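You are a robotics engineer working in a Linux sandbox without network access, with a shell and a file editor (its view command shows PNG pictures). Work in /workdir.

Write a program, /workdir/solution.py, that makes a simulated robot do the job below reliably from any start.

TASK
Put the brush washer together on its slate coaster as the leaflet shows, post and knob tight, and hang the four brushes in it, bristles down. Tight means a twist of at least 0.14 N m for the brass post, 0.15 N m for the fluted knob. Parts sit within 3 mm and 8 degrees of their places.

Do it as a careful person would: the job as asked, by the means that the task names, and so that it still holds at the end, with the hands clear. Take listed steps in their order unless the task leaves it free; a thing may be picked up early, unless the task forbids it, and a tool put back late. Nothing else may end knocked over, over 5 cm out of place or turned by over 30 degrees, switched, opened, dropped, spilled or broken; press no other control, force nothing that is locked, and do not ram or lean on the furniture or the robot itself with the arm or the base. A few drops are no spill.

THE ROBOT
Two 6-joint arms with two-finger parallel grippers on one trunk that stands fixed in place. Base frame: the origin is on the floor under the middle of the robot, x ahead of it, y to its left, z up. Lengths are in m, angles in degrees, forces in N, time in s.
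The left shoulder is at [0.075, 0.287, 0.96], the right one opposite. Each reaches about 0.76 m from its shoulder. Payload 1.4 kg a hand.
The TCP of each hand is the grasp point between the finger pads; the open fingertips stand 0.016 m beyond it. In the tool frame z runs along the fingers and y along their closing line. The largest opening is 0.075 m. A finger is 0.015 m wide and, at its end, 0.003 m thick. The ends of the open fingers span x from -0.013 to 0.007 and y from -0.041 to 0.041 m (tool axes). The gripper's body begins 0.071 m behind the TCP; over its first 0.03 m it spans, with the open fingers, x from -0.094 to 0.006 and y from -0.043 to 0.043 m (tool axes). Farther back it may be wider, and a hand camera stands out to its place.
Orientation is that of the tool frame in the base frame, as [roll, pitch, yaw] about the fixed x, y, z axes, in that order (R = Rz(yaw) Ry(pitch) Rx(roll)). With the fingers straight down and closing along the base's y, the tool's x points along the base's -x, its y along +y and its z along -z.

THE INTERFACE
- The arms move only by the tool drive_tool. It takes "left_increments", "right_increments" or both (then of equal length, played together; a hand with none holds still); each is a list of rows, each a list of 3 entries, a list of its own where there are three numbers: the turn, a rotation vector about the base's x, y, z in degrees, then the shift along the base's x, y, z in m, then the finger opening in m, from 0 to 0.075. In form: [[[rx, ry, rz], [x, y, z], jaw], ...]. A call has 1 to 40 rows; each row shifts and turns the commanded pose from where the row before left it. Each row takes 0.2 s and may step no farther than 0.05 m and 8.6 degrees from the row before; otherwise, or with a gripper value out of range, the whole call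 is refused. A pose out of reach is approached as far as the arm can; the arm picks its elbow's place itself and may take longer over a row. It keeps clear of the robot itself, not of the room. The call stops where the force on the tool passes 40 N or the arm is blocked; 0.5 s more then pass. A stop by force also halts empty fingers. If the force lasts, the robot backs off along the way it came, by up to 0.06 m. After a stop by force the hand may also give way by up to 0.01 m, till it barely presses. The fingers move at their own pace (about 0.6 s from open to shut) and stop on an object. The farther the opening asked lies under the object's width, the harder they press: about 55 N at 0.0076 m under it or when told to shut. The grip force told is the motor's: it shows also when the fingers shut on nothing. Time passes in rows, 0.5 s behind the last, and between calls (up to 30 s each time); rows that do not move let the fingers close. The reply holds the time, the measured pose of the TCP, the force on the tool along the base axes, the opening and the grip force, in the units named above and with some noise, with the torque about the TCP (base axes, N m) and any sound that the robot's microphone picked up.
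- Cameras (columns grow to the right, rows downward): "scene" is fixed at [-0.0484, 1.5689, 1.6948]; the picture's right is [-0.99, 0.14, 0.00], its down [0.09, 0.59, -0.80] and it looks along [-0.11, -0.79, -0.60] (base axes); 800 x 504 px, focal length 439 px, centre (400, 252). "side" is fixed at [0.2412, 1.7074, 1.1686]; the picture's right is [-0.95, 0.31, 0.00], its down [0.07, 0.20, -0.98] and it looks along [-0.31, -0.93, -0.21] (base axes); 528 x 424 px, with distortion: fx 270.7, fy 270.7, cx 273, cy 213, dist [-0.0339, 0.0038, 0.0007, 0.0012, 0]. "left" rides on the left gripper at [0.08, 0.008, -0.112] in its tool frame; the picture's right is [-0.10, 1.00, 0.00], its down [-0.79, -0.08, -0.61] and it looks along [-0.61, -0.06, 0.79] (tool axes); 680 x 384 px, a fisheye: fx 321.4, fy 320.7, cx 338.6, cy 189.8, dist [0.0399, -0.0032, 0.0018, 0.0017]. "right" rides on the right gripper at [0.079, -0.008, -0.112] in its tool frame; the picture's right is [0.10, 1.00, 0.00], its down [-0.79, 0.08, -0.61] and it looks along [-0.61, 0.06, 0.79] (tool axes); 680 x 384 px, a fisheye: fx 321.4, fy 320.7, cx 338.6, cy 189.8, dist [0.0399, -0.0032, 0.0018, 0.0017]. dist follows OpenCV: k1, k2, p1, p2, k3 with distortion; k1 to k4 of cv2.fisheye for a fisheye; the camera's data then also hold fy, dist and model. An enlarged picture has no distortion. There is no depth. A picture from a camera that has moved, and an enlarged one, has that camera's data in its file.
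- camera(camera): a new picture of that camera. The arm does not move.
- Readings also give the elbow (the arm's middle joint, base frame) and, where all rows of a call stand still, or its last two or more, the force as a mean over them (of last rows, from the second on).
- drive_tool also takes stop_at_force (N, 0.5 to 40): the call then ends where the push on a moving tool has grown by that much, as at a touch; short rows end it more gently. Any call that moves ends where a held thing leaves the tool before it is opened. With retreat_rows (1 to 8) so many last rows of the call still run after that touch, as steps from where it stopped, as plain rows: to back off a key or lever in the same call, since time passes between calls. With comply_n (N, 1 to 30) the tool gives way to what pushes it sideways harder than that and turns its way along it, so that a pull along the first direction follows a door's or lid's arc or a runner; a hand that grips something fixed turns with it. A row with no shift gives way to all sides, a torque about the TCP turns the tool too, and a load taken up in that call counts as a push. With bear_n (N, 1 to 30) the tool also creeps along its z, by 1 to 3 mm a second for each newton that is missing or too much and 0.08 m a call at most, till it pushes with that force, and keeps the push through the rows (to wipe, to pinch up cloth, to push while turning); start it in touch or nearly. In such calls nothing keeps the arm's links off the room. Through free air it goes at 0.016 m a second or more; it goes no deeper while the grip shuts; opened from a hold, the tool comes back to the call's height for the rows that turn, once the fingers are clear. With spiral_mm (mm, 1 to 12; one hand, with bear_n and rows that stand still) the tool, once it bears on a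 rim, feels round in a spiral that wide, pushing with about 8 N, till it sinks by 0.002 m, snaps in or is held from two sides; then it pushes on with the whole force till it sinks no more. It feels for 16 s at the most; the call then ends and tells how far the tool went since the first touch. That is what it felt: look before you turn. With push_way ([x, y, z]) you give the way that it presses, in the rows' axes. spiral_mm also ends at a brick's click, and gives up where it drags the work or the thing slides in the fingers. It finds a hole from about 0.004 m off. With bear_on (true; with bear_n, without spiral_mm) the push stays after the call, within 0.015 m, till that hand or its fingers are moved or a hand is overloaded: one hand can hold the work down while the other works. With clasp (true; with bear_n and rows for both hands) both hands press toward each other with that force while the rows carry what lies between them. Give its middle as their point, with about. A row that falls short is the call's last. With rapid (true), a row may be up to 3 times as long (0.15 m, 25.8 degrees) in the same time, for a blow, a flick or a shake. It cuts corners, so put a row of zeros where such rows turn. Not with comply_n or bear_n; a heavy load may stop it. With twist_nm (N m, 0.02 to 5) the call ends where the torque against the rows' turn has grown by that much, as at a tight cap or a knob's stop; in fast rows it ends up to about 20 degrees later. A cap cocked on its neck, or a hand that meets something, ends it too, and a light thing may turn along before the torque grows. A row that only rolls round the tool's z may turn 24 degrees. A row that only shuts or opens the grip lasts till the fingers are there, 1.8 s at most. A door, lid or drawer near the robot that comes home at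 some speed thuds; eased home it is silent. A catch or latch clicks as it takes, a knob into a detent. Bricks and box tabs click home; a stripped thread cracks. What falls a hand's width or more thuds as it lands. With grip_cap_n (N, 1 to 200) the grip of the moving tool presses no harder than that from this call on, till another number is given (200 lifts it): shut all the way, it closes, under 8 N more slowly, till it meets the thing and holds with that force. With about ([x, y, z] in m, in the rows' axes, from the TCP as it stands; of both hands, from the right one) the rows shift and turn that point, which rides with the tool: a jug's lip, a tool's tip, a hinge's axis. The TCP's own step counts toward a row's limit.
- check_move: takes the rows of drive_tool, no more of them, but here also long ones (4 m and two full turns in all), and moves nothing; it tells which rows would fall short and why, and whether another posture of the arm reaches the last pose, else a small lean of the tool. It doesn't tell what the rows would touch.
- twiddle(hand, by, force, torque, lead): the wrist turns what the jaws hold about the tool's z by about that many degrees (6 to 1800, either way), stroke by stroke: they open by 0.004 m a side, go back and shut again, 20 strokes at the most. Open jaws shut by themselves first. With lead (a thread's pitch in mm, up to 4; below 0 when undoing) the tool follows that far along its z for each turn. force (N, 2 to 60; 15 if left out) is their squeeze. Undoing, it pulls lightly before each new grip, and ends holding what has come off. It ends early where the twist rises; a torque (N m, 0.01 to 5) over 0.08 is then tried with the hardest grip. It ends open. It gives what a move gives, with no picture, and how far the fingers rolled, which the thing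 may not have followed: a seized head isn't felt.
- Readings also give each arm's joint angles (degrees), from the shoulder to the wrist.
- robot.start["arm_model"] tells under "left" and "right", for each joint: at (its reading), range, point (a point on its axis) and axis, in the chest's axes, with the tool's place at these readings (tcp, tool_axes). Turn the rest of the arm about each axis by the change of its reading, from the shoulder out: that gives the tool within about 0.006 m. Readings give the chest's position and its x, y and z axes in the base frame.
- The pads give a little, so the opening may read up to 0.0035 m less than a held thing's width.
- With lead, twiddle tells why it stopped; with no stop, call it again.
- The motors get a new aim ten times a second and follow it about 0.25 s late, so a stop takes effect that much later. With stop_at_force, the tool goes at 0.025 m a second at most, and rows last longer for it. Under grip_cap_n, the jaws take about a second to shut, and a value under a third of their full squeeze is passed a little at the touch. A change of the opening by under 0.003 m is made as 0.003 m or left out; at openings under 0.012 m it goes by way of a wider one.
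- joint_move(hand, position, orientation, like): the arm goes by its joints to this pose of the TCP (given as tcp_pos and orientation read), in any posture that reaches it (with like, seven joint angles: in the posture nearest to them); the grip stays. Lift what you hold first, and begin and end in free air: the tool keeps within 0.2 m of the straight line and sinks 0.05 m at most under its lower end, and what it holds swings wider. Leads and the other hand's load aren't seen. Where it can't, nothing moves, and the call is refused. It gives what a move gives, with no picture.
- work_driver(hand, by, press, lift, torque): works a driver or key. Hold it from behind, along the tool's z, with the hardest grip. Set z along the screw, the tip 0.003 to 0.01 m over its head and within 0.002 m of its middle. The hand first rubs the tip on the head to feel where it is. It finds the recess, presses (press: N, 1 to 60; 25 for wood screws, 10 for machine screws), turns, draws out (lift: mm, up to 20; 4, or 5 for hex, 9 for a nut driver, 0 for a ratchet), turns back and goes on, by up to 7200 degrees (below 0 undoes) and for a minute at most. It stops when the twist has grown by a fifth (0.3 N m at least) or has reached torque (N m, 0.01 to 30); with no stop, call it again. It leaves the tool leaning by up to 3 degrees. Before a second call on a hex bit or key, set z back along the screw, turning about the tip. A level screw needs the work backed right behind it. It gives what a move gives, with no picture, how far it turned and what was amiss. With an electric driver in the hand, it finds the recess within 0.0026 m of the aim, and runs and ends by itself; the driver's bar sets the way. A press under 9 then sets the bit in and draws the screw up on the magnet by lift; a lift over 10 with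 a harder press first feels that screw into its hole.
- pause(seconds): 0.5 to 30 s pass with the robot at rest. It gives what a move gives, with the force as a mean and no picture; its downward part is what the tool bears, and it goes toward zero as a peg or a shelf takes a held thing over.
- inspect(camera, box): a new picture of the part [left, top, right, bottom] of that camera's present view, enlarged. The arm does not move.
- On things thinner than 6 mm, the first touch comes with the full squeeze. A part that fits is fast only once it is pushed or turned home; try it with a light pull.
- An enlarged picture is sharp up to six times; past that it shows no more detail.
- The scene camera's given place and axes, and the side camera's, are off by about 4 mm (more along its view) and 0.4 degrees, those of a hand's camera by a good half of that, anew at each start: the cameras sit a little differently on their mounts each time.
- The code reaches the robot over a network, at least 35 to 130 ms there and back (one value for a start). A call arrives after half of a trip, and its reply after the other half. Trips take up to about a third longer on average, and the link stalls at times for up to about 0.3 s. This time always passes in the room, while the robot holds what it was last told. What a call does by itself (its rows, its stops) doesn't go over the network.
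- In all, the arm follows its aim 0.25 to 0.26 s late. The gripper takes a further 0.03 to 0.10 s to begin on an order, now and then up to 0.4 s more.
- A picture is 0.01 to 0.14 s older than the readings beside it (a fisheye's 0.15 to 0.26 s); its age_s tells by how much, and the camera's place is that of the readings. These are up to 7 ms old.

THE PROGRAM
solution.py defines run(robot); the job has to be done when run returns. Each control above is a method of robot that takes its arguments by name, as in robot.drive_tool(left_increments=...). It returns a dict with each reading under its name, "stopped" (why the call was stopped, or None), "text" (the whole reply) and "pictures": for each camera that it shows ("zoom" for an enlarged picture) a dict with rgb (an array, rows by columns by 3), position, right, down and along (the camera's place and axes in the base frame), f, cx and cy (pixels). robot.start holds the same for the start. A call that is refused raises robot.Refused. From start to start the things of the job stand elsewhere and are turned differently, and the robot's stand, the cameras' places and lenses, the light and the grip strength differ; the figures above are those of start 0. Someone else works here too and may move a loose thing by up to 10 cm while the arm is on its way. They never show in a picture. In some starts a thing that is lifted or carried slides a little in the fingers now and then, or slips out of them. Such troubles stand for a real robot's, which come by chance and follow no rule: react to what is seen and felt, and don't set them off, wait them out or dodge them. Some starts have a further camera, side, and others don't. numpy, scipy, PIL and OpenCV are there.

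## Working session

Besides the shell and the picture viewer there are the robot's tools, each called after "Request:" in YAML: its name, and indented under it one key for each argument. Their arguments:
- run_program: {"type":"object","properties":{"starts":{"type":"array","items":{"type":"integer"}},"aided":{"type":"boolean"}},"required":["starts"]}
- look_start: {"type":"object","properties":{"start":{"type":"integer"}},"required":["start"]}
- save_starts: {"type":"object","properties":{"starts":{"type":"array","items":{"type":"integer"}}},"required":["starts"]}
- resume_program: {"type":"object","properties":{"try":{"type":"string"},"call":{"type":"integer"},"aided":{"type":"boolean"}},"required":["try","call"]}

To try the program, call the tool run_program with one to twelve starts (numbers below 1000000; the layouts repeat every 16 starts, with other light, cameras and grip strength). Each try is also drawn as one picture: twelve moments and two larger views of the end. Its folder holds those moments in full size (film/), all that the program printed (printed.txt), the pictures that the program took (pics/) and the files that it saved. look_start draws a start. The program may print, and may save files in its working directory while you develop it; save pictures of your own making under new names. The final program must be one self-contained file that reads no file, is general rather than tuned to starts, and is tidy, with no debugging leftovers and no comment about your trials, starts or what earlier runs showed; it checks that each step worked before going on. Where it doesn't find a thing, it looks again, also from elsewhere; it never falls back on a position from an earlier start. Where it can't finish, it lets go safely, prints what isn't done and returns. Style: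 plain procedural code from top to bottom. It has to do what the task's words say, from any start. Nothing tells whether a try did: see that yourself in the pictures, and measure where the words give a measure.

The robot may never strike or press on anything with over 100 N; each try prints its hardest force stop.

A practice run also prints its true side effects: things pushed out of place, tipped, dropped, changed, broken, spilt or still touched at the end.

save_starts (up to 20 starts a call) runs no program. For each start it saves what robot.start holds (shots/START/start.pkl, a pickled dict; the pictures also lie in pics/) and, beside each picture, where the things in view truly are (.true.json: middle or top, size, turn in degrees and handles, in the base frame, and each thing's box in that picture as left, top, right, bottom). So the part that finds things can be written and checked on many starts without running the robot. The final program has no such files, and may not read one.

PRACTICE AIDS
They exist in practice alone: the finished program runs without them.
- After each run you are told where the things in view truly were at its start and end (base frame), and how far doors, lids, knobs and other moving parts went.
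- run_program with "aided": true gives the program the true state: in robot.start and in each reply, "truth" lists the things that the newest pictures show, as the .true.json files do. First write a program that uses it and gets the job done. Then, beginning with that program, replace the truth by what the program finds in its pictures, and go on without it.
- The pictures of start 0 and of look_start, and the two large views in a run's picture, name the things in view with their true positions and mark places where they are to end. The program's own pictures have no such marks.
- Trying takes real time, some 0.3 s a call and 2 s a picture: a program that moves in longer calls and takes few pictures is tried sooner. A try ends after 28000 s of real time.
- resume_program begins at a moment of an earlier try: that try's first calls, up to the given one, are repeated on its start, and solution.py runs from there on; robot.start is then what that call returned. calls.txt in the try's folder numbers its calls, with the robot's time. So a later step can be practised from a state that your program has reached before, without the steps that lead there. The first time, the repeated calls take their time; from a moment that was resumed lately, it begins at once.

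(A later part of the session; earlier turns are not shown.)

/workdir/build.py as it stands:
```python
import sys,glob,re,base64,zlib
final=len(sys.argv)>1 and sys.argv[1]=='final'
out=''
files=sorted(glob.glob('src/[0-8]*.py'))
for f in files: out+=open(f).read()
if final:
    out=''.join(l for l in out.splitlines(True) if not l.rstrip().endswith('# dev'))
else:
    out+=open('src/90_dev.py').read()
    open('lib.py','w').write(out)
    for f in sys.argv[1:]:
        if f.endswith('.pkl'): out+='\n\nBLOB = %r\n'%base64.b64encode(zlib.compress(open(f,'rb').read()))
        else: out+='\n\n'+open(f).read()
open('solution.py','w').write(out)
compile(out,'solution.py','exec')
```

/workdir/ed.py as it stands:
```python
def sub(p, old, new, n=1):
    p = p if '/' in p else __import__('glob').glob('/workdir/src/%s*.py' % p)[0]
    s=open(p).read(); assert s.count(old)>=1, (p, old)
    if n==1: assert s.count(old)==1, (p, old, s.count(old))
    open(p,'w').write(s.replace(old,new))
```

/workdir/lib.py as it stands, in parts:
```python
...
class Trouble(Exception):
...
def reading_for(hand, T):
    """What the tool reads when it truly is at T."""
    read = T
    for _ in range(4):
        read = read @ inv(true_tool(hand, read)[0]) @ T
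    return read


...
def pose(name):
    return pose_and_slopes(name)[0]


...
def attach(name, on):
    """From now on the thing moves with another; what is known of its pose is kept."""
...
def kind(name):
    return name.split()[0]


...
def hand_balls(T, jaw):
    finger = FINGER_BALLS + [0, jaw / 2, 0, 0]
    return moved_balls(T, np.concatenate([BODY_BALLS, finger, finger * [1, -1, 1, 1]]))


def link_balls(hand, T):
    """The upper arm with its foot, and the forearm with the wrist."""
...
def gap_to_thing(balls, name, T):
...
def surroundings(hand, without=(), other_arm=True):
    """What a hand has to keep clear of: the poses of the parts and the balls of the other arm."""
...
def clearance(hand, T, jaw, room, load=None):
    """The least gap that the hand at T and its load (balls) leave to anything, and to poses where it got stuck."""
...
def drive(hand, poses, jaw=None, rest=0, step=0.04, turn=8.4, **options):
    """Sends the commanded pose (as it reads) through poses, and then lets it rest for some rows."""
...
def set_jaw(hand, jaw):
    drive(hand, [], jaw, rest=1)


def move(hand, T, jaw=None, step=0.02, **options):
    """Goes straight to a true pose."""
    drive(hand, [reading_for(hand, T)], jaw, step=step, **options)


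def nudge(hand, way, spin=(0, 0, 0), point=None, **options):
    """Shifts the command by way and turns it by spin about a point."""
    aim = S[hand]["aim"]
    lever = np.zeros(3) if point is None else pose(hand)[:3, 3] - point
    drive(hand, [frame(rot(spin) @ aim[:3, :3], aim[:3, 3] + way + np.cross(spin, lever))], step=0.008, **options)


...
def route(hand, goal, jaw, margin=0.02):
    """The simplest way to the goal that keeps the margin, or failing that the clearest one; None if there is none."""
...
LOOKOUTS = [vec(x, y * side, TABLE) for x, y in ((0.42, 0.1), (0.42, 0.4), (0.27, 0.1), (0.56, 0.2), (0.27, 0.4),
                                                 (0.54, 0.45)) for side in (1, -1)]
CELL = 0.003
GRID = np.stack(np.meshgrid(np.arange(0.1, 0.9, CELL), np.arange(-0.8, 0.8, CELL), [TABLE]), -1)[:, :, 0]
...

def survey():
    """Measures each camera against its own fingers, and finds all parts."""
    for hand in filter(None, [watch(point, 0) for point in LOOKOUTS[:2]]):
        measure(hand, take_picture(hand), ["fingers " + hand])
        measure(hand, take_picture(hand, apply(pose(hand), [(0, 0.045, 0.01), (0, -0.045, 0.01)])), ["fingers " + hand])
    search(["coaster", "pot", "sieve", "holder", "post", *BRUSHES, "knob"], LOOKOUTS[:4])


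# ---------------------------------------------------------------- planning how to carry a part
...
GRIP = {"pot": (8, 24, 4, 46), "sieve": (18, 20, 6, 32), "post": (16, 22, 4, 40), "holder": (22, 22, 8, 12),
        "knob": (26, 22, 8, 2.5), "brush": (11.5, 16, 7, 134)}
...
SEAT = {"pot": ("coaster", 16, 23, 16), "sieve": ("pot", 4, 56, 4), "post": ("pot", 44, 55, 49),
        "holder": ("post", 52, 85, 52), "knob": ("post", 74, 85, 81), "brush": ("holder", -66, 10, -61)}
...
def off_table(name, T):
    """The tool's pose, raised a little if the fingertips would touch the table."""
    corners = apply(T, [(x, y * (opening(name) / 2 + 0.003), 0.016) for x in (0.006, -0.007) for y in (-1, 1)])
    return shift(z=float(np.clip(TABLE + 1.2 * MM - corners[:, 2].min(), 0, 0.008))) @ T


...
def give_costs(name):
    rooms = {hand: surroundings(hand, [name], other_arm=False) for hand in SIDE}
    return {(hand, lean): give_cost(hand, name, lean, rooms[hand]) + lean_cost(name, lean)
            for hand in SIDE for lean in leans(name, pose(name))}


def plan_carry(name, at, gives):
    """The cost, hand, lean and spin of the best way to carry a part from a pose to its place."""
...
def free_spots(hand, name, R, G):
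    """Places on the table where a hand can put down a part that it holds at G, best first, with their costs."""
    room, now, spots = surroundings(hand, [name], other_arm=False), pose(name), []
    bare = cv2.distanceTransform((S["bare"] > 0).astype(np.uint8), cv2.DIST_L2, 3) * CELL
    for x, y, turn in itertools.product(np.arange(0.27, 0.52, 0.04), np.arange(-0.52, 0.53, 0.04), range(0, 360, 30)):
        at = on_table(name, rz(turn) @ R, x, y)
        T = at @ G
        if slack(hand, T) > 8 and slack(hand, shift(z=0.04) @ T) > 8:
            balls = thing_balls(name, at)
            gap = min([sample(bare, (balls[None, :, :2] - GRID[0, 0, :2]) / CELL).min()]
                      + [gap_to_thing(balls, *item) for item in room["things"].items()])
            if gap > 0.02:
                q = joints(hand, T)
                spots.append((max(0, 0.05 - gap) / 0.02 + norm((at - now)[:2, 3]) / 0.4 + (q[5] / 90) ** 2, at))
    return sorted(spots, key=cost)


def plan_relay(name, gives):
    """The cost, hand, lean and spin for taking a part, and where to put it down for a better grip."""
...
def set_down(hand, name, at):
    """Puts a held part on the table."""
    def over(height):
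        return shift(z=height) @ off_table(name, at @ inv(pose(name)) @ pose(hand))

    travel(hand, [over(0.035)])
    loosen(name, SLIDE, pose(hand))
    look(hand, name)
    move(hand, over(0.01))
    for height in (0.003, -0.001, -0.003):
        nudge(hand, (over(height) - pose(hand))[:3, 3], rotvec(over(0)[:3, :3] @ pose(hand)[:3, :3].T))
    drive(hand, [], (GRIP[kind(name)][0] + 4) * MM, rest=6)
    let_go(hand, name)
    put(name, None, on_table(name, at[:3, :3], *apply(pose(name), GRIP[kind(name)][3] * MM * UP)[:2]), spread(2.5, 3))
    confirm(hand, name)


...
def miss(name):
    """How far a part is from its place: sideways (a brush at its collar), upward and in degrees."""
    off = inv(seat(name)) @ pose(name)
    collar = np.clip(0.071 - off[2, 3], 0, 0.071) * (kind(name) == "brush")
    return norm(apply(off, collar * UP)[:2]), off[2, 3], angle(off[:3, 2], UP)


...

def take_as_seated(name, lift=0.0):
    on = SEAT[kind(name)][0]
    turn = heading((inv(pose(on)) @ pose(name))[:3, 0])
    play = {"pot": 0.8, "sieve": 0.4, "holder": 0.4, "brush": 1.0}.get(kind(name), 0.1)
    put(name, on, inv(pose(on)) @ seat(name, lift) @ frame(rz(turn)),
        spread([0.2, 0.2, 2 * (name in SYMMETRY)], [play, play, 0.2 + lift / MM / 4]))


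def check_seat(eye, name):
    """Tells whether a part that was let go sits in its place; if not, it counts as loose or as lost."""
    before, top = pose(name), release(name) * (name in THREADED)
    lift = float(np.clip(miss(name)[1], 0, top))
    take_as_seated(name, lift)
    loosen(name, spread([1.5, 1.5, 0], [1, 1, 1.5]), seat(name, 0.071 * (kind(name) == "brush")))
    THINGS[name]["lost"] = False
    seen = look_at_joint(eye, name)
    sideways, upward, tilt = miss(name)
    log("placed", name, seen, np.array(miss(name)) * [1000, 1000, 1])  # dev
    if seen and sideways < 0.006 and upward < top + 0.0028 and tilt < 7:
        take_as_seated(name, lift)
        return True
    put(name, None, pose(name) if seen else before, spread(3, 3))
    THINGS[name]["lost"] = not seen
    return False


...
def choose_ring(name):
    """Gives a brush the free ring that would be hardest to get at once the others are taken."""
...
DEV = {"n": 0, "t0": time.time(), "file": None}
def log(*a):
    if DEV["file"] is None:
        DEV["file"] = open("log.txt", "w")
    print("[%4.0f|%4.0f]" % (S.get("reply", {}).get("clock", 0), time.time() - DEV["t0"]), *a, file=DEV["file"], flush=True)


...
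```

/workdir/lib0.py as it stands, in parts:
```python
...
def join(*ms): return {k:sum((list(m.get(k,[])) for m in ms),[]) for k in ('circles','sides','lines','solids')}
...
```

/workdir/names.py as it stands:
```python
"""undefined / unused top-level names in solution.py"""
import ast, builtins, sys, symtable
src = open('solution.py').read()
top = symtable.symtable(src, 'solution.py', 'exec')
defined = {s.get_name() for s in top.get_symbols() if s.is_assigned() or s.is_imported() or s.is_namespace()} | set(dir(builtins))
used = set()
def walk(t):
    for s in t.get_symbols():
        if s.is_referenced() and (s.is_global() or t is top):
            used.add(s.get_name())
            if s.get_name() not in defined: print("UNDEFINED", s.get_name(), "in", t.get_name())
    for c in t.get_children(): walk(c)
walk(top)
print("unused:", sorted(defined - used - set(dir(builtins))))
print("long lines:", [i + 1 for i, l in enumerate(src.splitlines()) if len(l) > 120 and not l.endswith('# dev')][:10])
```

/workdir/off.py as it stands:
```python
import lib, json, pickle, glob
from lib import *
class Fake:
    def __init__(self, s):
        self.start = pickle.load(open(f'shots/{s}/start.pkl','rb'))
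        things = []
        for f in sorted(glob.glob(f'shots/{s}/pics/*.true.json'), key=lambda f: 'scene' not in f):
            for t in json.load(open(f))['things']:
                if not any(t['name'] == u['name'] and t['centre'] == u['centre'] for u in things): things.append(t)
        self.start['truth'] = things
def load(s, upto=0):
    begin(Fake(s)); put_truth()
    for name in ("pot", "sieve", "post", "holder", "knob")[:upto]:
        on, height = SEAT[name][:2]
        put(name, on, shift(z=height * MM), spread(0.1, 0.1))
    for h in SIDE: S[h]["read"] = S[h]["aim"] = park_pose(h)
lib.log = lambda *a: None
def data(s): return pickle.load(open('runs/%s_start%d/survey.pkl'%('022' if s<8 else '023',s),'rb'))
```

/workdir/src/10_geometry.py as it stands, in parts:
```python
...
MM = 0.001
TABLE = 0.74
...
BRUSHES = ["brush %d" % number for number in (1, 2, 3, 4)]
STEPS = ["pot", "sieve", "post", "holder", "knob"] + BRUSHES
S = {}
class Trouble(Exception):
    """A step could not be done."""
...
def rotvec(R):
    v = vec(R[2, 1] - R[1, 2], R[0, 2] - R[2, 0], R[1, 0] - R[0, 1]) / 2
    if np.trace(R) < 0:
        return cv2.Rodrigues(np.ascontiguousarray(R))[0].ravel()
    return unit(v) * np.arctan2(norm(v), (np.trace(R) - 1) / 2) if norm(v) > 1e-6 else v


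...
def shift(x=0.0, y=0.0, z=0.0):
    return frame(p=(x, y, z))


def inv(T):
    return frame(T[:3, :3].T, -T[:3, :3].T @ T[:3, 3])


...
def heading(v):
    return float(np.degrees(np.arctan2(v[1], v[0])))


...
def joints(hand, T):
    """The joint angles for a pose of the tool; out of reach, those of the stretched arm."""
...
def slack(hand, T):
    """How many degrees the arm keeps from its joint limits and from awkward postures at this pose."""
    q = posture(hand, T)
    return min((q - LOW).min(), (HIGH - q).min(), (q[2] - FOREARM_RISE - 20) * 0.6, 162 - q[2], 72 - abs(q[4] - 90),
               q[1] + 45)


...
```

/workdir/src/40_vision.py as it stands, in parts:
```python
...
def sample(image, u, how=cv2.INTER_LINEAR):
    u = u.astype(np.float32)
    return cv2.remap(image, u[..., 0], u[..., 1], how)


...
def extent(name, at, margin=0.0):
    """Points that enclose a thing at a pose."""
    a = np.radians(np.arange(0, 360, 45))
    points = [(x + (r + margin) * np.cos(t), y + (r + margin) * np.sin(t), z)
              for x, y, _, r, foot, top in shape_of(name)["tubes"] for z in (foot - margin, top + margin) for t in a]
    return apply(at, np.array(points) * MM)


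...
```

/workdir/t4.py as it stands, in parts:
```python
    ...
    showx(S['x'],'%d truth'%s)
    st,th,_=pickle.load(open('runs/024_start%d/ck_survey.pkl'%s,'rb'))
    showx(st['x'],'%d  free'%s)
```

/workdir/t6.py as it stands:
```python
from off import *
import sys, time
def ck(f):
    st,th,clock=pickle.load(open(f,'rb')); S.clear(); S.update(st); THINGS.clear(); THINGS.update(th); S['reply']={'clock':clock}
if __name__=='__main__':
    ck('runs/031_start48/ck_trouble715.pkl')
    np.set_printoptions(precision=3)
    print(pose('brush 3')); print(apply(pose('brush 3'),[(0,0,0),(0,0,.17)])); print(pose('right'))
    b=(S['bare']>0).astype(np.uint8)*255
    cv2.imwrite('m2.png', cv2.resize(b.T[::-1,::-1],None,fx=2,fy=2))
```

View /workdir/m.png

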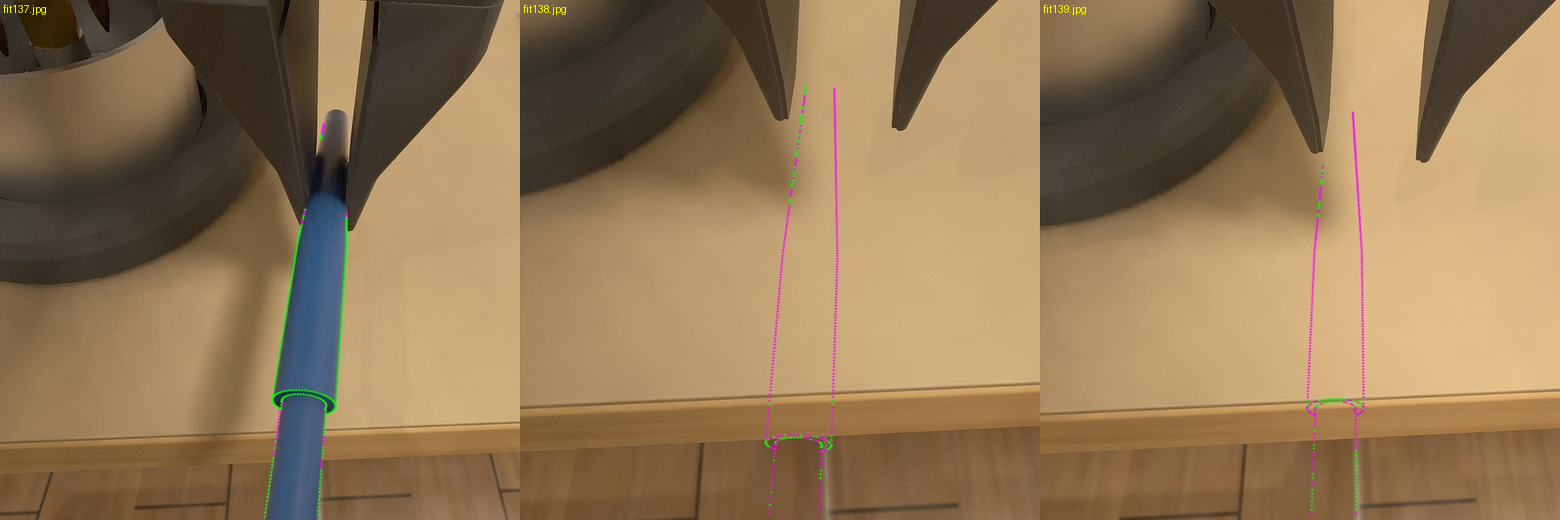

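View /workdir/m2.png

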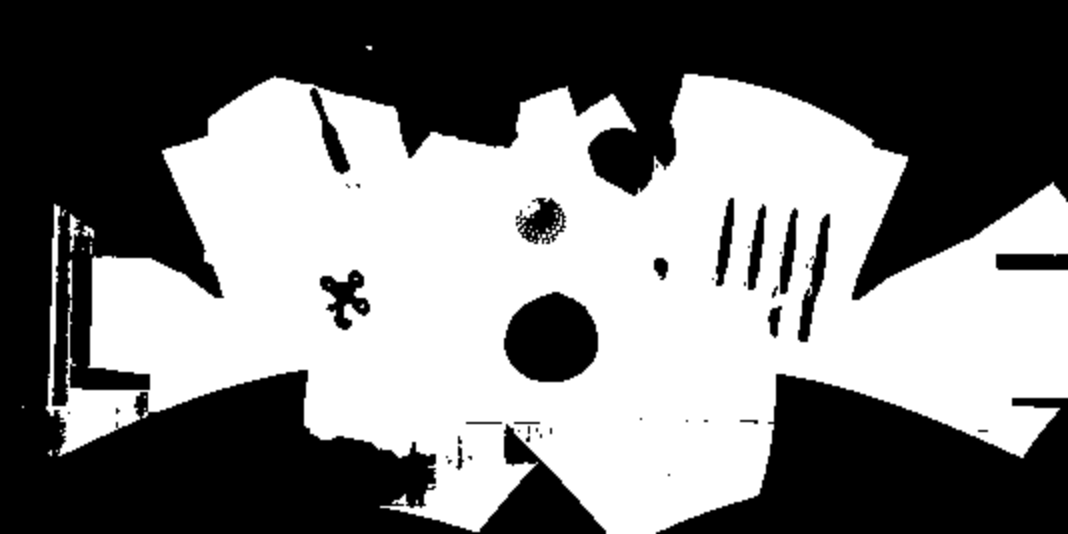

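```bash
cd /workdir && ./lg 031_start51 "truth:| fit| case|step|lowered" 200 | awk '/CHECKPOINT sieve/{f=1} f{print} /posttight/{exit}' | grep -v "trim .*\[-*0\. -*0\. -*0\.\]" | cut -c1-190 | tail -42; echo; ./lg 031_start52 "XXX" 200 | awk '/knobtight/{f=1} f{print; n++} n>22{exit}'
```

```text
[ 162| 538] CHECKPOINT sieve clock 162.5
[ 162| 540] plan post ((0.683), 'left', 15, 330) ((0.683), 'left', 15, 330)
[ 168| 545] trim left [ 0. 0. -0.] [-0.08 0.26 0.25 -0.35 -0.23 -0.03]
[ 175| 562] gripped post 0.014 [-0.17 0.24 -0.05 -0.37 -0.24 -0.04]
[ 181| 578] trim left [ 0. -0. 0.] [ 0.11 0.26 -0.21 -0.19 0.38 0.09]
[ 195| 630] placed post True [0.17 5.16 0.27]
[ 195| 630] CHECKPOINT post clock 194.6
[ 195| 631] strokes ((-96.0), 'left', 'post', 10, (-135.989), (44.010))
[ 210| 671] stroke 141 push 2.5 twist [0.14] h 0.00 knob -168/0/740 holder 179/0/740 brass 104/0/804 pot 98/0/756 coaster 83/0/740
[ 210| 671] strokes ((-56.0), 'left', 'post', 0, (-96.010), (23.989))
[ 216| 679] trim left [ 0. -0. -0.] [-0.15 0.16 -0.13 0.06 -0.29 0.21]
[ 220| 688] CHECKPOINT postdown clock 219.7
[ 221| 695] trim left [ 0. 0. -0.] [-0.31 -0.19 -0.08 0. -0.26 0.06]
[ 236| 747] stroke 80 push 19.0 twist [0.06, 0.09, 0.11, 0.01, 0.07] h -0.10 knob -168/0/740 holder 179/0/740 brass 24/0/804 pot 98/0/756 coaster 83/0/740
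[ 252| 809] stroke 120 push 19.0 twist [0.03, 0.12, 0.16, 0.09, 0.14] h 0.05 knob -168/0/740 holder 179/0/740 brass -96/0/804 pot 98/0/756 coaster 83/0/740
[ 254| 817] trim left [ 0. -0. 0.] [-0.15 -0.3 0.46 -0.36 -0.03 0.23]
[ 269| 866] stroke 120 push 19.0 twist [0.06, 0.07, 0.08, 0.08, 0.1] h 0.08 knob -168/0/740 holder 179/0/740 brass 144/0/803 pot 98/0/756 coaster 83/0/740
[ 271| 874] trim left [ 0.45 -0.51 0.86] [-0.1 -0.4 0.73 -0.78 -0.06 0.15]
[ 286| 923] stroke 120 push 19.0 twist [0.06, 0.12, 0.07, 0.04, 0.07] h 0.00 knob -168/0/740 holder 179/0/740 brass 25/0/803 pot 98/0/756 coaster 83/0/740
[ 288| 932] trim left [ 0.92 -1.05 1.16] [-0.01 -0.46 0.81 -0.73 -0.07 0.25]
[ 302| 980] stroke 120 push 19.0 twist [0.06, 0.13, 0.09, 0.08, 0.04] h 0.08 knob -168/0/740 holder 179/0/740 brass -96/0/803 pot 98/0/756 coaster 83/0/740
[ 304| 987] trim left [-0.65 0.74 0.06] [ 0.02 -0.37 0.51 -0.85 -0. 0.47]
[ 320|1026] stroke 120 push 19.0 twist [0.04, 0.08, 0.05, 0.07, 0.08] h 1.25 knob -168/0/740 holder 179/0/740 brass 144/0/802 pot 97/0/756 coaster 83/0/740
[ 320|1026] TROUBLE post the post does not get tight
[ 320|1026] CHECKPOINT trouble319 clock 319.6
[ 323|1031] CHECKPOINT post clock 323.1
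[ 323|1031] strokes (-101.0, 'left', 'post', 10, (-151.122), (38.877))
[ 326|1035] trim left [-0.08 0.12 0.83] [ 0.01 -0.35 0.7 -0.9 0.2 0.42]
[ 330|1047] trim left [ 0. -0. -0.] [-0.08 0.02 0.16 -0.1 0.19 0.03]
[ 338|1074] stroke 175 push 2.5 twist [0.11] h 1.31 knob -168/0/740 holder 179/0/740 brass -31/0/802 pot 97/0/756 coaster 83/0/740
[ 350|1110] stroke 180 push 2.5 twist [0.11] h 0.74 knob -168/0/740 holder 179/0/740 brass 149/0/801 pot 97/0/756 coaster 83/0/740
[ 362|1144] stroke 180 push 2.5 twist [0.1] h 0.24 knob -168/0/740 holder 179/0/740 brass -31/0/800 pot 96/0/756 coaster 83/0/740
[ 374|1180] stroke 180 push 2.5 twist [0.14] h 0.00 knob -168/0/740 holder 179/0/740 brass 150/0/800 pot 16/0/756 coaster 83/0/740
[ 374|1181] strokes ((-56.0), 'left', 'post', 0, (-96.044), (23.955))
[ 380|1189] trim left [-0.86 1.19 -0.98] [-0.1 0.46 -0.77 0.6 0.11 0.38]
[ 382|1196] CHECKPOINT postdown clock 382.1
[ 384|1203] trim left [ 0.06 -0.06 0.05] [-0.3 -0.46 0.51 -0.29 -0.2 0.18]
[ 399|1243] stroke 126 push 19.0 twist [0.36, 0.38, 0.36, 0.53, 0.37] h 0.00 knob -168/0/740 holder 179/0/740 brass 27/0/800 pot -95/0/756 coaster 83/0/740
[ 402|1251] CHECKPOINT posttight clock 402.2

[ 522|1558] CHECKPOINT knobtight clock 521.5
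[ 522|1558] rings {0: (4.946), 1: (4.597), 2: (0.710), 3: (0.718)}
[ 522|1562] plan brush 1 (inf, None, None, None) ((8.755), 'right', 115, (-0.008))
[ 534|1575] trim right [ 0. 0. -0.] [-0.1 0.4 -0.34 0.42 0.29 -0.02]
[ 534|1579] fit107 right x3.3 sur 6 brush 1 0.81/538 d3.5mm 0.4deg
[ 534|1579] truth: brush 1 [-13. 4. 1.] z753 tilt 90/90 yaw -92.0
[ 536|1584] fit108 right x2.7 sur 3 brush 1 0.77/790 d2.5mm 0.2deg
[ 536|1584] truth: brush 1 [-13. 3. 1.] z753 tilt 90/90 yaw -92.0
[ 540|1590] gripped brush 1 0.010 [ 0.16 -0.33 0.1 0.95 0.33 0.97]
[ 542|1596] fit109 right x1.9 sur 3 brush 1 0.80/633 d2.3mm 1.1deg
[ 542|1596] truth: brush 1 [-12. 4. 1.] z788 tilt 90/90 yaw -92.0
[ 546|1603] trim left [-0.77 -0.7 -3.42] [-0.2 0.13 -1.2 0.99 -0.41 0.18]
[ 549|1609] trim right [-0.28 -0.2 -0.1 ] [ 0.21 0.35 0.35 -0.68 -0.24 -0.35]
[ 549|1612] fit110 right x2.1 sur 1 brush 1 0.77/673 d0.3mm 0.1deg
[ 549|1612] truth: brush 1 [-14. 5. 0.] z783 tilt 90/91 yaw -63.0
[ 553|1618] TEXT stops so far: 1, the hardest at 40 N
[ 553|1618] TEXT stopped in row 1 (right hand): the force on the tool passed its limit at 40 N (the readings are from after the stop); the commanded pose is now the measured one
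[ 553|1618] TROUBLE brush 1 stopped in row 1 (right hand): the force on the tool passed its limit at 40 N (the readings are from after the stop); the commanded pose is now the measured one
[ 553|1618] CHECKPOINT trouble552 clock 552.9
[ 554|1620] TEXT stops so far: 1, the hardest at 40 N
[ 555|1621] TEXT stops so far: 1, the hardest at 40 N
[ 556|1623] TEXT stops so far: 1, the hardest at 40 N
[ 559|1629] TEXT stops so far: 1, the hardest at 40 N
```

```bash
cd /workdir && ./lg 031_start51 "XXX" 220 | awk '/placed post/{f=1} f{print; n++} n>18{exit}'; awk '$2>548 && $2<557' runs/031_start52/calls.txt; cat > t8.py <<'EOF'
from t6 import *
np.set_printoptions(precision=3)
ck('runs/031_start52/ck_trouble552.pkl')
print(joints('right',S['right']['read']), slack('right',pose('right')), pose('right'), pose('brush 1'), sep='\n')
b=hand_balls(pose('right'),0.011); print((b[:,2]-b[:,3]).min(), clearance('right',pose('right'),0.011,surroundings('right')))
print({n:round(gap_to_thing(np.concatenate([b,link_balls('right',pose('right'))[1]]),n,T),3) for n,T in surroundings('right')['things'].items()})
EOF
python3 t8.py; ls runs/031_start52/pics | awk 'NR%400==1' | head -3
```

```text
[ 195| 630] placed post True [0.17 5.16 0.27]
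[ 195| 630] CHECKPOINT post clock 194.6
[ 195| 631] strokes ((-96.0), 'left', 'post', 10, (-135.989), (44.010))
[ 197| 633] trim left [-0. -0. 0.] [-0.1 0.34 -0.49 0.51 0.27 0.25]
[ 197| 638] fit075 left x3.0 sur 3 post 0.72/478 d0.9mm 0.1deg | pot 0.92/778 d0.6mm 0.0deg | coaster 0.88/492 d0.6mm 0.0deg
[ 197| 638] truth: post [-8. 2. -4.] z805 tilt 0/0 yaw -115.0 | pot [-8. 2. 0.] z756 tilt 0/0 yaw 99.0 | coaster [-7. 2. 0.] z740 tilt 0/0 yaw 83.0
[ 201| 647] case017 ['post', 'pot', 'coaster'] ['0.73/0.93/0.71 s16', '0.73/0.93/0.71 s7', '0.73/0.93/0.71 s16', '0.73/0.93/0.71 s29', '0.58/0.31/0.26 s81', '0.32/0.23/0.31 s121']
[ 201| 647] fit076 left x2.0 sur 7 post 0.73/472 d0.8mm 0.4deg | pot 0.93/642 d1.1mm 0.3deg | coaster 0.71/609 d1.3mm 0.3deg
[ 201| 647] truth: post [-8. 2. -4.] z805 tilt 0/0 yaw -115.0 | pot [-8. 2. 0.] z756 tilt 0/0 yaw 99.0 | coaster [-7. 2. 0.] z740 tilt 0/0 yaw 83.0
[ 201| 647] trim left [-0. -0. -0.] [-0.13 0.06 -0.1 0.03 0.11 0.22]
[ 210| 671] stroke 141 push 2.5 twist [0.14] h 0.00 knob -168/0/740 holder 179/0/740 brass 104/0/804 pot 98/0/756 coaster 83/0/740
[ 210| 671] strokes ((-56.0), 'left', 'post', 0, (-96.010), (23.989))
[ 216| 679] trim left [ 0. -0. -0.] [-0.15 0.16 -0.13 0.06 -0.29 0.21]
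[ 216| 684] case018 ['post', 'pot', 'coaster'] ['0.67/0.92/0.84 s9', '0.68/0.92/0.84 s7', '0.68/0.92/0.84 s12', '0.66/0.92/0.84 s11', '0.39/0.29/0.29 s44', '0.68/0.92/0.84 s8']
[ 216| 684] fit077 left x3.4 sur 7 post 0.68/447 d2.1mm 0.2deg | pot 0.92/801 d1.9mm 0.2deg | coaster 0.84/599 d1.1mm 0.2deg
[ 216| 684] truth: post [-7. 3. -4.] z804 tilt 0/0 yaw 104.0 | pot [-7. 2. 0.] z756 tilt 0/0 yaw 98.0 | coaster [-7. 2. 0.] z740 tilt 0/0 yaw 83.0
[ 220| 688] CHECKPOINT postdown clock 219.7
[ 221| 695] case019 ['post', 'pot', 'coaster'] ['0.67/0.92/0.88 s8', '0.70/0.92/0.88 s11', '0.67/0.92/0.89 s7', '0.68/0.92/0.88 s6', '0.58/0.25/0.46 s32', '0.69/0.92/0.89 s7']
[ 221| 695] fit078 left x2.2 sur 7 post 0.69/509 d0.5mm 0.1deg | pot 0.92/705 d0.4mm 0.1deg | coaster 0.89/617 d0.4mm 0.1deg
365 549.4 s drive_tool
366 549.7 s inspect
367 550.9 s drive_tool
368 551.9 s drive_tool
369 552.9 s drive_tool
370 554.1 s drive_tool
371 555.3 s drive_tool
372 556.3 s drive_tool
[ 35.379  20.728 140.073  -6.559  92.143   1.333]
21.926525846605415
[[-0.807 -0.471  0.355  0.305]
 [-0.431  0.882  0.189 -0.123]
 [-0.403 -0.    -0.915  0.758]
 [ 0.     0.     0.     1.   ]]
[[-0.013 -0.482  0.876  0.191]
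 [-0.004  0.876  0.482 -0.185]
 [-1.     0.003 -0.014  0.755]
 [ 0.     0.     0.     1.   ]]
0.7410586005599588 -0.02
{'coaster': 0.102, 'sieve': 0.117, 'post': 0.122, 'block': 0.1, 'knob': 0.117, 'pot': 0.09, 'brush 2': 0.163, 'brush 3': 0.12, 'holder': 0.094, 'brush 4': 0.125}
000_left.json
```

```bash
cd /workdir && ./lg 031_start51 "XXX" 220 | grep -B14 "placed post" | cut -c1-200; cat > e4.py <<'EOF'
from ed import sub
sub('55', '''def survey():
    """Measures each camera against its own fingers, and finds all parts."""
''', '''def cells(points):
    return (points[:, :2] - GRID[0, 0, :2]) / CELL


def area_round(names, margin):
    """Which cells of the table's map lie between some things, or within a margin (mm) of them."""
    corners = cells(np.concatenate([extent(name, pose(name), margin) for name in names]))
    return cv2.fillConvexPoly(np.zeros(GRID.shape[:2], np.uint8), cv2.convexHull(corners.astype(np.int32)), 1) > 0


def survey():
    """Measures each camera against its own fingers, and finds all parts.

    The floor and the brushes' rest may have the table's colour, so only the table between the parts is relied on.
    """
''')
sub('55', '''*BRUSHES, "knob"], LOOKOUTS[:4])
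''', '''*BRUSHES, "knob"], LOOKOUTS[:4])
    S["table"] = area_round(["coaster"] + STEPS, 15) & ~area_round(BRUSHES, 20)
''')
sub('60', '''cv2.distanceTransform((S["bare"] > 0).astype(np.uint8), cv2.DIST_L2, 3) * CELL''', '''cv2.distanceTransform((S["table"] & (S["bare"] > 0)).astype(np.uint8), cv2.DIST_L2, 3) * CELL''')
sub('60', '''sample(bare, (balls[None, :, :2] - GRID[0, 0, :2]) / CELL).min()''', '''sample(bare, cells(balls)[None]).min()''')
sub('62', '''        return shift(z=height) @ off_table(name, at @ inv(pose(name)) @ pose(hand))
''', '''        return off_table(name, shift(z=height) @ at @ inv(pose(name)) @ pose(hand))
''')
sub('62', '''    move(hand, over(0.01))
    for height in (0.003, -0.001, -0.003):
        nudge(hand, (over(height) - pose(hand))[:3, 3], rotvec(over(0)[:3, :3] @ pose(hand)[:3, :3].T))
''', '''    move(hand, over(0.015))
    for height in (0.004, 0, -0.002):
        nudge(hand, (over(height) - pose(hand))[:3, 3], rotvec(over(0)[:3, :3] @ pose(hand)[:3, :3].T), step=0.002)
''')
sub('60', '''float(np.clip(TABLE + 1.2 * MM - corners[:, 2].min(), 0, 0.008))''', '''float(np.clip(TABLE + 1.2 * MM - corners[:, 2].min(), 0, 0.01))''')
sub('50', '''def nudge(hand, way, spin=(0, 0, 0), point=None, **options):''', '''def nudge(hand, way, spin, point=None, step=0.005):''')
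sub('50', '''np.cross(spin, lever))], step=0.008, **options)''', '''np.cross(spin, lever))], step=step)''')
sub('50', '''def move(hand, T, jaw=None, step=0.02, **options):''', '''def move(hand, T, step=0.02):''')
sub('50', '''[reading_for(hand, T)], jaw, step=step, **options)''', '''[reading_for(hand, T)], step=step)''')
sub('62', '''    lift = float(np.clip(miss(name)[1], 0, top))
    take_as_seated(name, lift)
''', '''    take_as_seated(name, top)
''')
sub('62', '''        take_as_seated(name, lift)
        return True''', '''        take_as_seated(name, top)
        return True''')
sub('62', '''def take_as_seated(name, lift=0.0):
    on = SEAT[kind(name)][0]
''', '''def take_as_seated(name, most=0.0):
    """Takes a part to be in its place, or on its thread at most so far above."""
    on, lift = SEAT[kind(name)][0], float(np.clip(miss(name)[1], 0, most))
''')
EOF
python3 e4.py; python3 build.py; python3 names.py; grep -n "move(hand\|move(eye" src/*.py | grep -v "def "
```

```text
[ 187| 601] truth: post [-8. 2. 1.] z814 tilt 0/1 yaw -115.0 | pot [-8. 2. 0.] z756 tilt 0/0 yaw 99.0 | coaster [-7. 2. 0.] z740 tilt 0/0 yaw 83.0
[ 188| 603] step 6.5 [ 1.01 -0.56 8.05] 0.3 lag [ 1.09 -2.12 -1.12] [-0.3, -0.2, -0.5]
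[ 189| 605] step 6.5 [ 0.89 -1.16 6.55] 0.2 lag [ 0.67 -0.91 -1.17] [0.3, -0.3, 0.1]
[ 189| 609] fit072 left x1.9 sur 4 post 0.91/381 d0.1mm 0.0deg | pot 0.92/665 d0.8mm 0.1deg | coaster 0.84/532 d0.3mm 0.0deg
[ 189| 609] truth: post [-8. 3. 1.] z806 tilt 0/1 yaw -115.0 | pot [-7. 2. 0.] z756 tilt 0/0 yaw 99.0 | coaster [-7. 2. 0.] z740 tilt 0/0 yaw 83.0
[ 189| 609] lowered 6.5 [0.17 6.32 0.29]
[ 190| 612] step 4.0 [ 0.38 -0.13 5.94] 0.2 lag [ 0.83 -1.24 -2.99] [0.6, -1.8, 2.7]
[ 191| 614] step 4.0 [ 0.26 -0.06 5.84] 0.2 lag [ 0.59 -1.11 -4.83] [0.7, -0.6, 3.1]
[ 192| 616] step 4.0 [ 0.17 -0.09 5.74] 0.2 lag [ 0.46 -0.99 -6.58] [1.3, 0.1, 5.5]
[ 192| 621] fit073 left x1.9 sur 22 post 0.92/381 d0.0mm 0.0deg | pot 0.95/654 d0.3mm 0.4deg | coaster 0.85/539 d0.5mm 0.2deg
[ 192| 621] truth: post [-8. 3. 0.] z805 tilt 0/1 yaw -115.0 | pot [-7. 2. 0.] z756 tilt 0/0 yaw 99.0 | coaster [-7. 2. 0.] z740 tilt 0/0 yaw 83.0
[ 192| 621] lowered 4.0 [0.2 5.56 0.24]
[ 195| 630] fit074 left x2.8 sur 14 post 0.93/488 d5.6mm 0.3deg | pot 0.92/721 d0.5mm 0.1deg | coaster 0.85/468 d0.6mm 0.1deg
[ 195| 630] truth: post [-8. 2. 1.] z805 tilt 0/0 yaw -115.0 | pot [-7. 2. 0.] z756 tilt 0/0 yaw 99.0 | coaster [-7. 2. 0.] z740 tilt 0/0 yaw 83.0
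[ 195| 630] placed post True [0.17 5.16 0.27]
unused: ['ConvexHull', '_', 'put_truth', 'restore', 'run']
long lines: [1938, 1953, 1957, 1966, 1991, 2010, 2011, 2017, 2020, 2030]
src/62_placing.py:38:    move(hand, shift(z=max(height, (entry(name) - upward + 0.02) * (sideways < 0.07))) @ pose(hand), step=0.012)
src/62_placing.py:47:    move(hand, T @ shift(z=-0.014))
src/62_placing.py:67:    move(hand, withdrawn(pose(hand)))
src/62_placing.py:78:    move(hand, over(0.015))
src/70_screwing.py:78:    move(hand, wrench(name, lean, (low + high) / 2))
src/70_screwing.py:83:    move(hand, withdrawn(pose(hand)))
src/80_main.py:16:        move(hand, raised(hand, withdrawn(pose(hand)), 0.88))
```

```bash
cd /workdir && cat > e5.py <<'EOF'
from ed import sub
sub('62', '''    set_jaw(hand, (GRIP[kind(name)][0] + 10) * MM)
    S[hand]["holds"] = None
    attach(name, None)
''', '''    S[hand]["holds"] = None
    attach(name, None)
    set_jaw(hand, (GRIP[kind(name)][0] + 10) * MM)
''')
EOF
python3 e5.py; python3 build.py; cat > t8.py <<'EOF'
from t6 import *
import glob
seen=set()
for d in sorted(glob.glob('runs/031_start*')+glob.glob('runs/029_start*'), reverse=True):
    s=int(d.split('start')[1])
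    if s%16 in seen: continue
    try:
        ck(d+'/ck_survey.pkl'); table=area_round(["coaster"] + STEPS, 15) & ~area_round(BRUSHES, 20)
        out=[]
        for tag,name in [('survey','pot'),('pot','sieve'),('sieve','post'),('posttight','holder'),('holder','knob'),('knobtight','brush 1'),('brush1','brush 2'),('brush2','brush 3'),('brush3','brush 4')]:
            try: ck(d+'/ck_%s.pkl'%tag)
            except FileNotFoundError: continue
            S['table']=table
            if name in BRUSHES: choose_ring(name)
            g=give_costs(name); a=plan_carry(name,pose(name),g)
            if a[0]>4:
                r=plan_relay(name,g)
                out.append('%s %.1f/%.1f %s'%(name,a[0],r[0], '' if r[4] is None else '%s %d %s %.0f'%(r[1][0],r[2],r[4][:2,3],heading(r[4][:3,2]))))
        seen.add(s%16); print(s, s%16, ' | '.join(out), flush=True)
    except Exception as e: print(s, repr(e))
EOF
python3 t8.py
```

```text
52 4 brush 1 inf/11.0 r 115 [ 0.4  -0.07] 58 | brush 2 inf/11.4 r 115 [ 0.4  -0.11] 58 | brush 3 inf/10.5 r 125 [ 0.44 -0.03] 58 | brush 4 inf/11.1 r 120 [ 0.4  -0.11] 58
51 3 brush 2 4.7/9.5 r 90 [ 0.29 -0.21] 83 | brush 3 8.2/9.9 r 90 [ 0.29 -0.21] 83 | brush 4 4.3/9.4 r 90 [ 0.29 -0.21] 83
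50 2 brush 2 5.7/16.5 l 125 [0.28 0.2 ] 35
49 1 brush 2 4.1/13.8 l 115 [0.39 0.15] -55
48 0 brush 1 7.4/12.1 r 100 [ 0.39 -0.19] 52 | brush 2 8.8/14.6 r 100 [0.46 0.04] -68 | brush 3 10.1/14.8 r 100 [0.46 0.04] -68
47 15 holder inf/0.9 l -30 [0.27 0.16] 94
46 14 brush 1 9.8/12.1 r 110 [ 0.4  -0.09] 110 | brush 2 inf/11.8 r 110 [ 0.4  -0.09] 110 | brush 3 inf/11.3 r 105 [ 0.4  -0.05] 111 | brush 4 inf/11.3 r 105 [ 0.4  -0.09] 111
45 13 
44 12 brush 2 4.5/inf  | brush 3 5.6/inf  | brush 4 6.0/14.6 r 100 [ 0.37 -0.05] 97
43 11 
42 10 brush 1 5.5/10.3 r 115 [ 0.36 -0.01] 76 | brush 4 5.0/12.5 r 105 [ 0.45 -0.01] 136
41 9 
40 8 brush 3 4.1/9.1 r 105 [ 0.27 -0.01] 72
38 6 brush 2 7.9/9.6 r 100 [ 0.31 -0.21] 92 | brush 3 5.3/8.3 r 90 [ 0.32 -0.25] 93 | brush 4 5.5/8.9 r 95 [ 0.32 -0.25] 93
37 5 
```

```bash
cd /workdir && cat > dev/drop.py <<'EOF'
plain_travel = travel
DROPS = {}


def travel(hand, goals, jaw=None, may_park=True):
    name = S[hand]["holds"]
    if "plan" not in DROPS:
        seed = int(abs(S["robot"].start["pictures"]["left"]["rgb"].astype(int).sum())) % 100000
        rng = np.random.default_rng(seed)
        DROPS["rng"] = rng
        DROPS["plan"] = set(rng.choice(["pot", "sieve", "post", "holder", "knob", "post", "knob"], 2, replace=False)) | set(rng.choice(BRUSHES, 2, replace=False))
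        log("DROP plan", DROPS["plan"])
    if name in DROPS["plan"]:
        DROPS["plan"].remove(name)
        poses = route(hand, goals[0], S[hand]["width"]) or []
        k = int(DROPS["rng"].integers(0, 5))
        if k and poses:
            drive(hand, [reading_for(hand, T) for T in poses[:k]], step=0.05)
        log("DROP", name, "at", pose(name)[:3, 3] / MM, "k", k)
        drive(hand, [], S[hand]["width"] + 0.008, rest=4)
        set_jaw(hand, 0)
        raise Trouble("dev drop")
    return plain_travel(hand, goals, jaw, may_park)


plain_search = search


def search(names, first=()):
    DEV["fails"] = DEV.get("fails", 0)
    if DEV["fails"] > 1:
        raise Trouble("dev: no more searching")
    try:
        plain_search(names, first)
    except Trouble:
        DEV["fails"] += 1
        raise
EOF
python3 build.py dev/drop.py; python3 names.py
```

```text
unused: ['ConvexHull', '_', 'put_truth', 'restore', 'run']
long lines: [1938, 1953, 1957, 1966, 1991, 2010, 2011, 2017, 2020, 2030]
```

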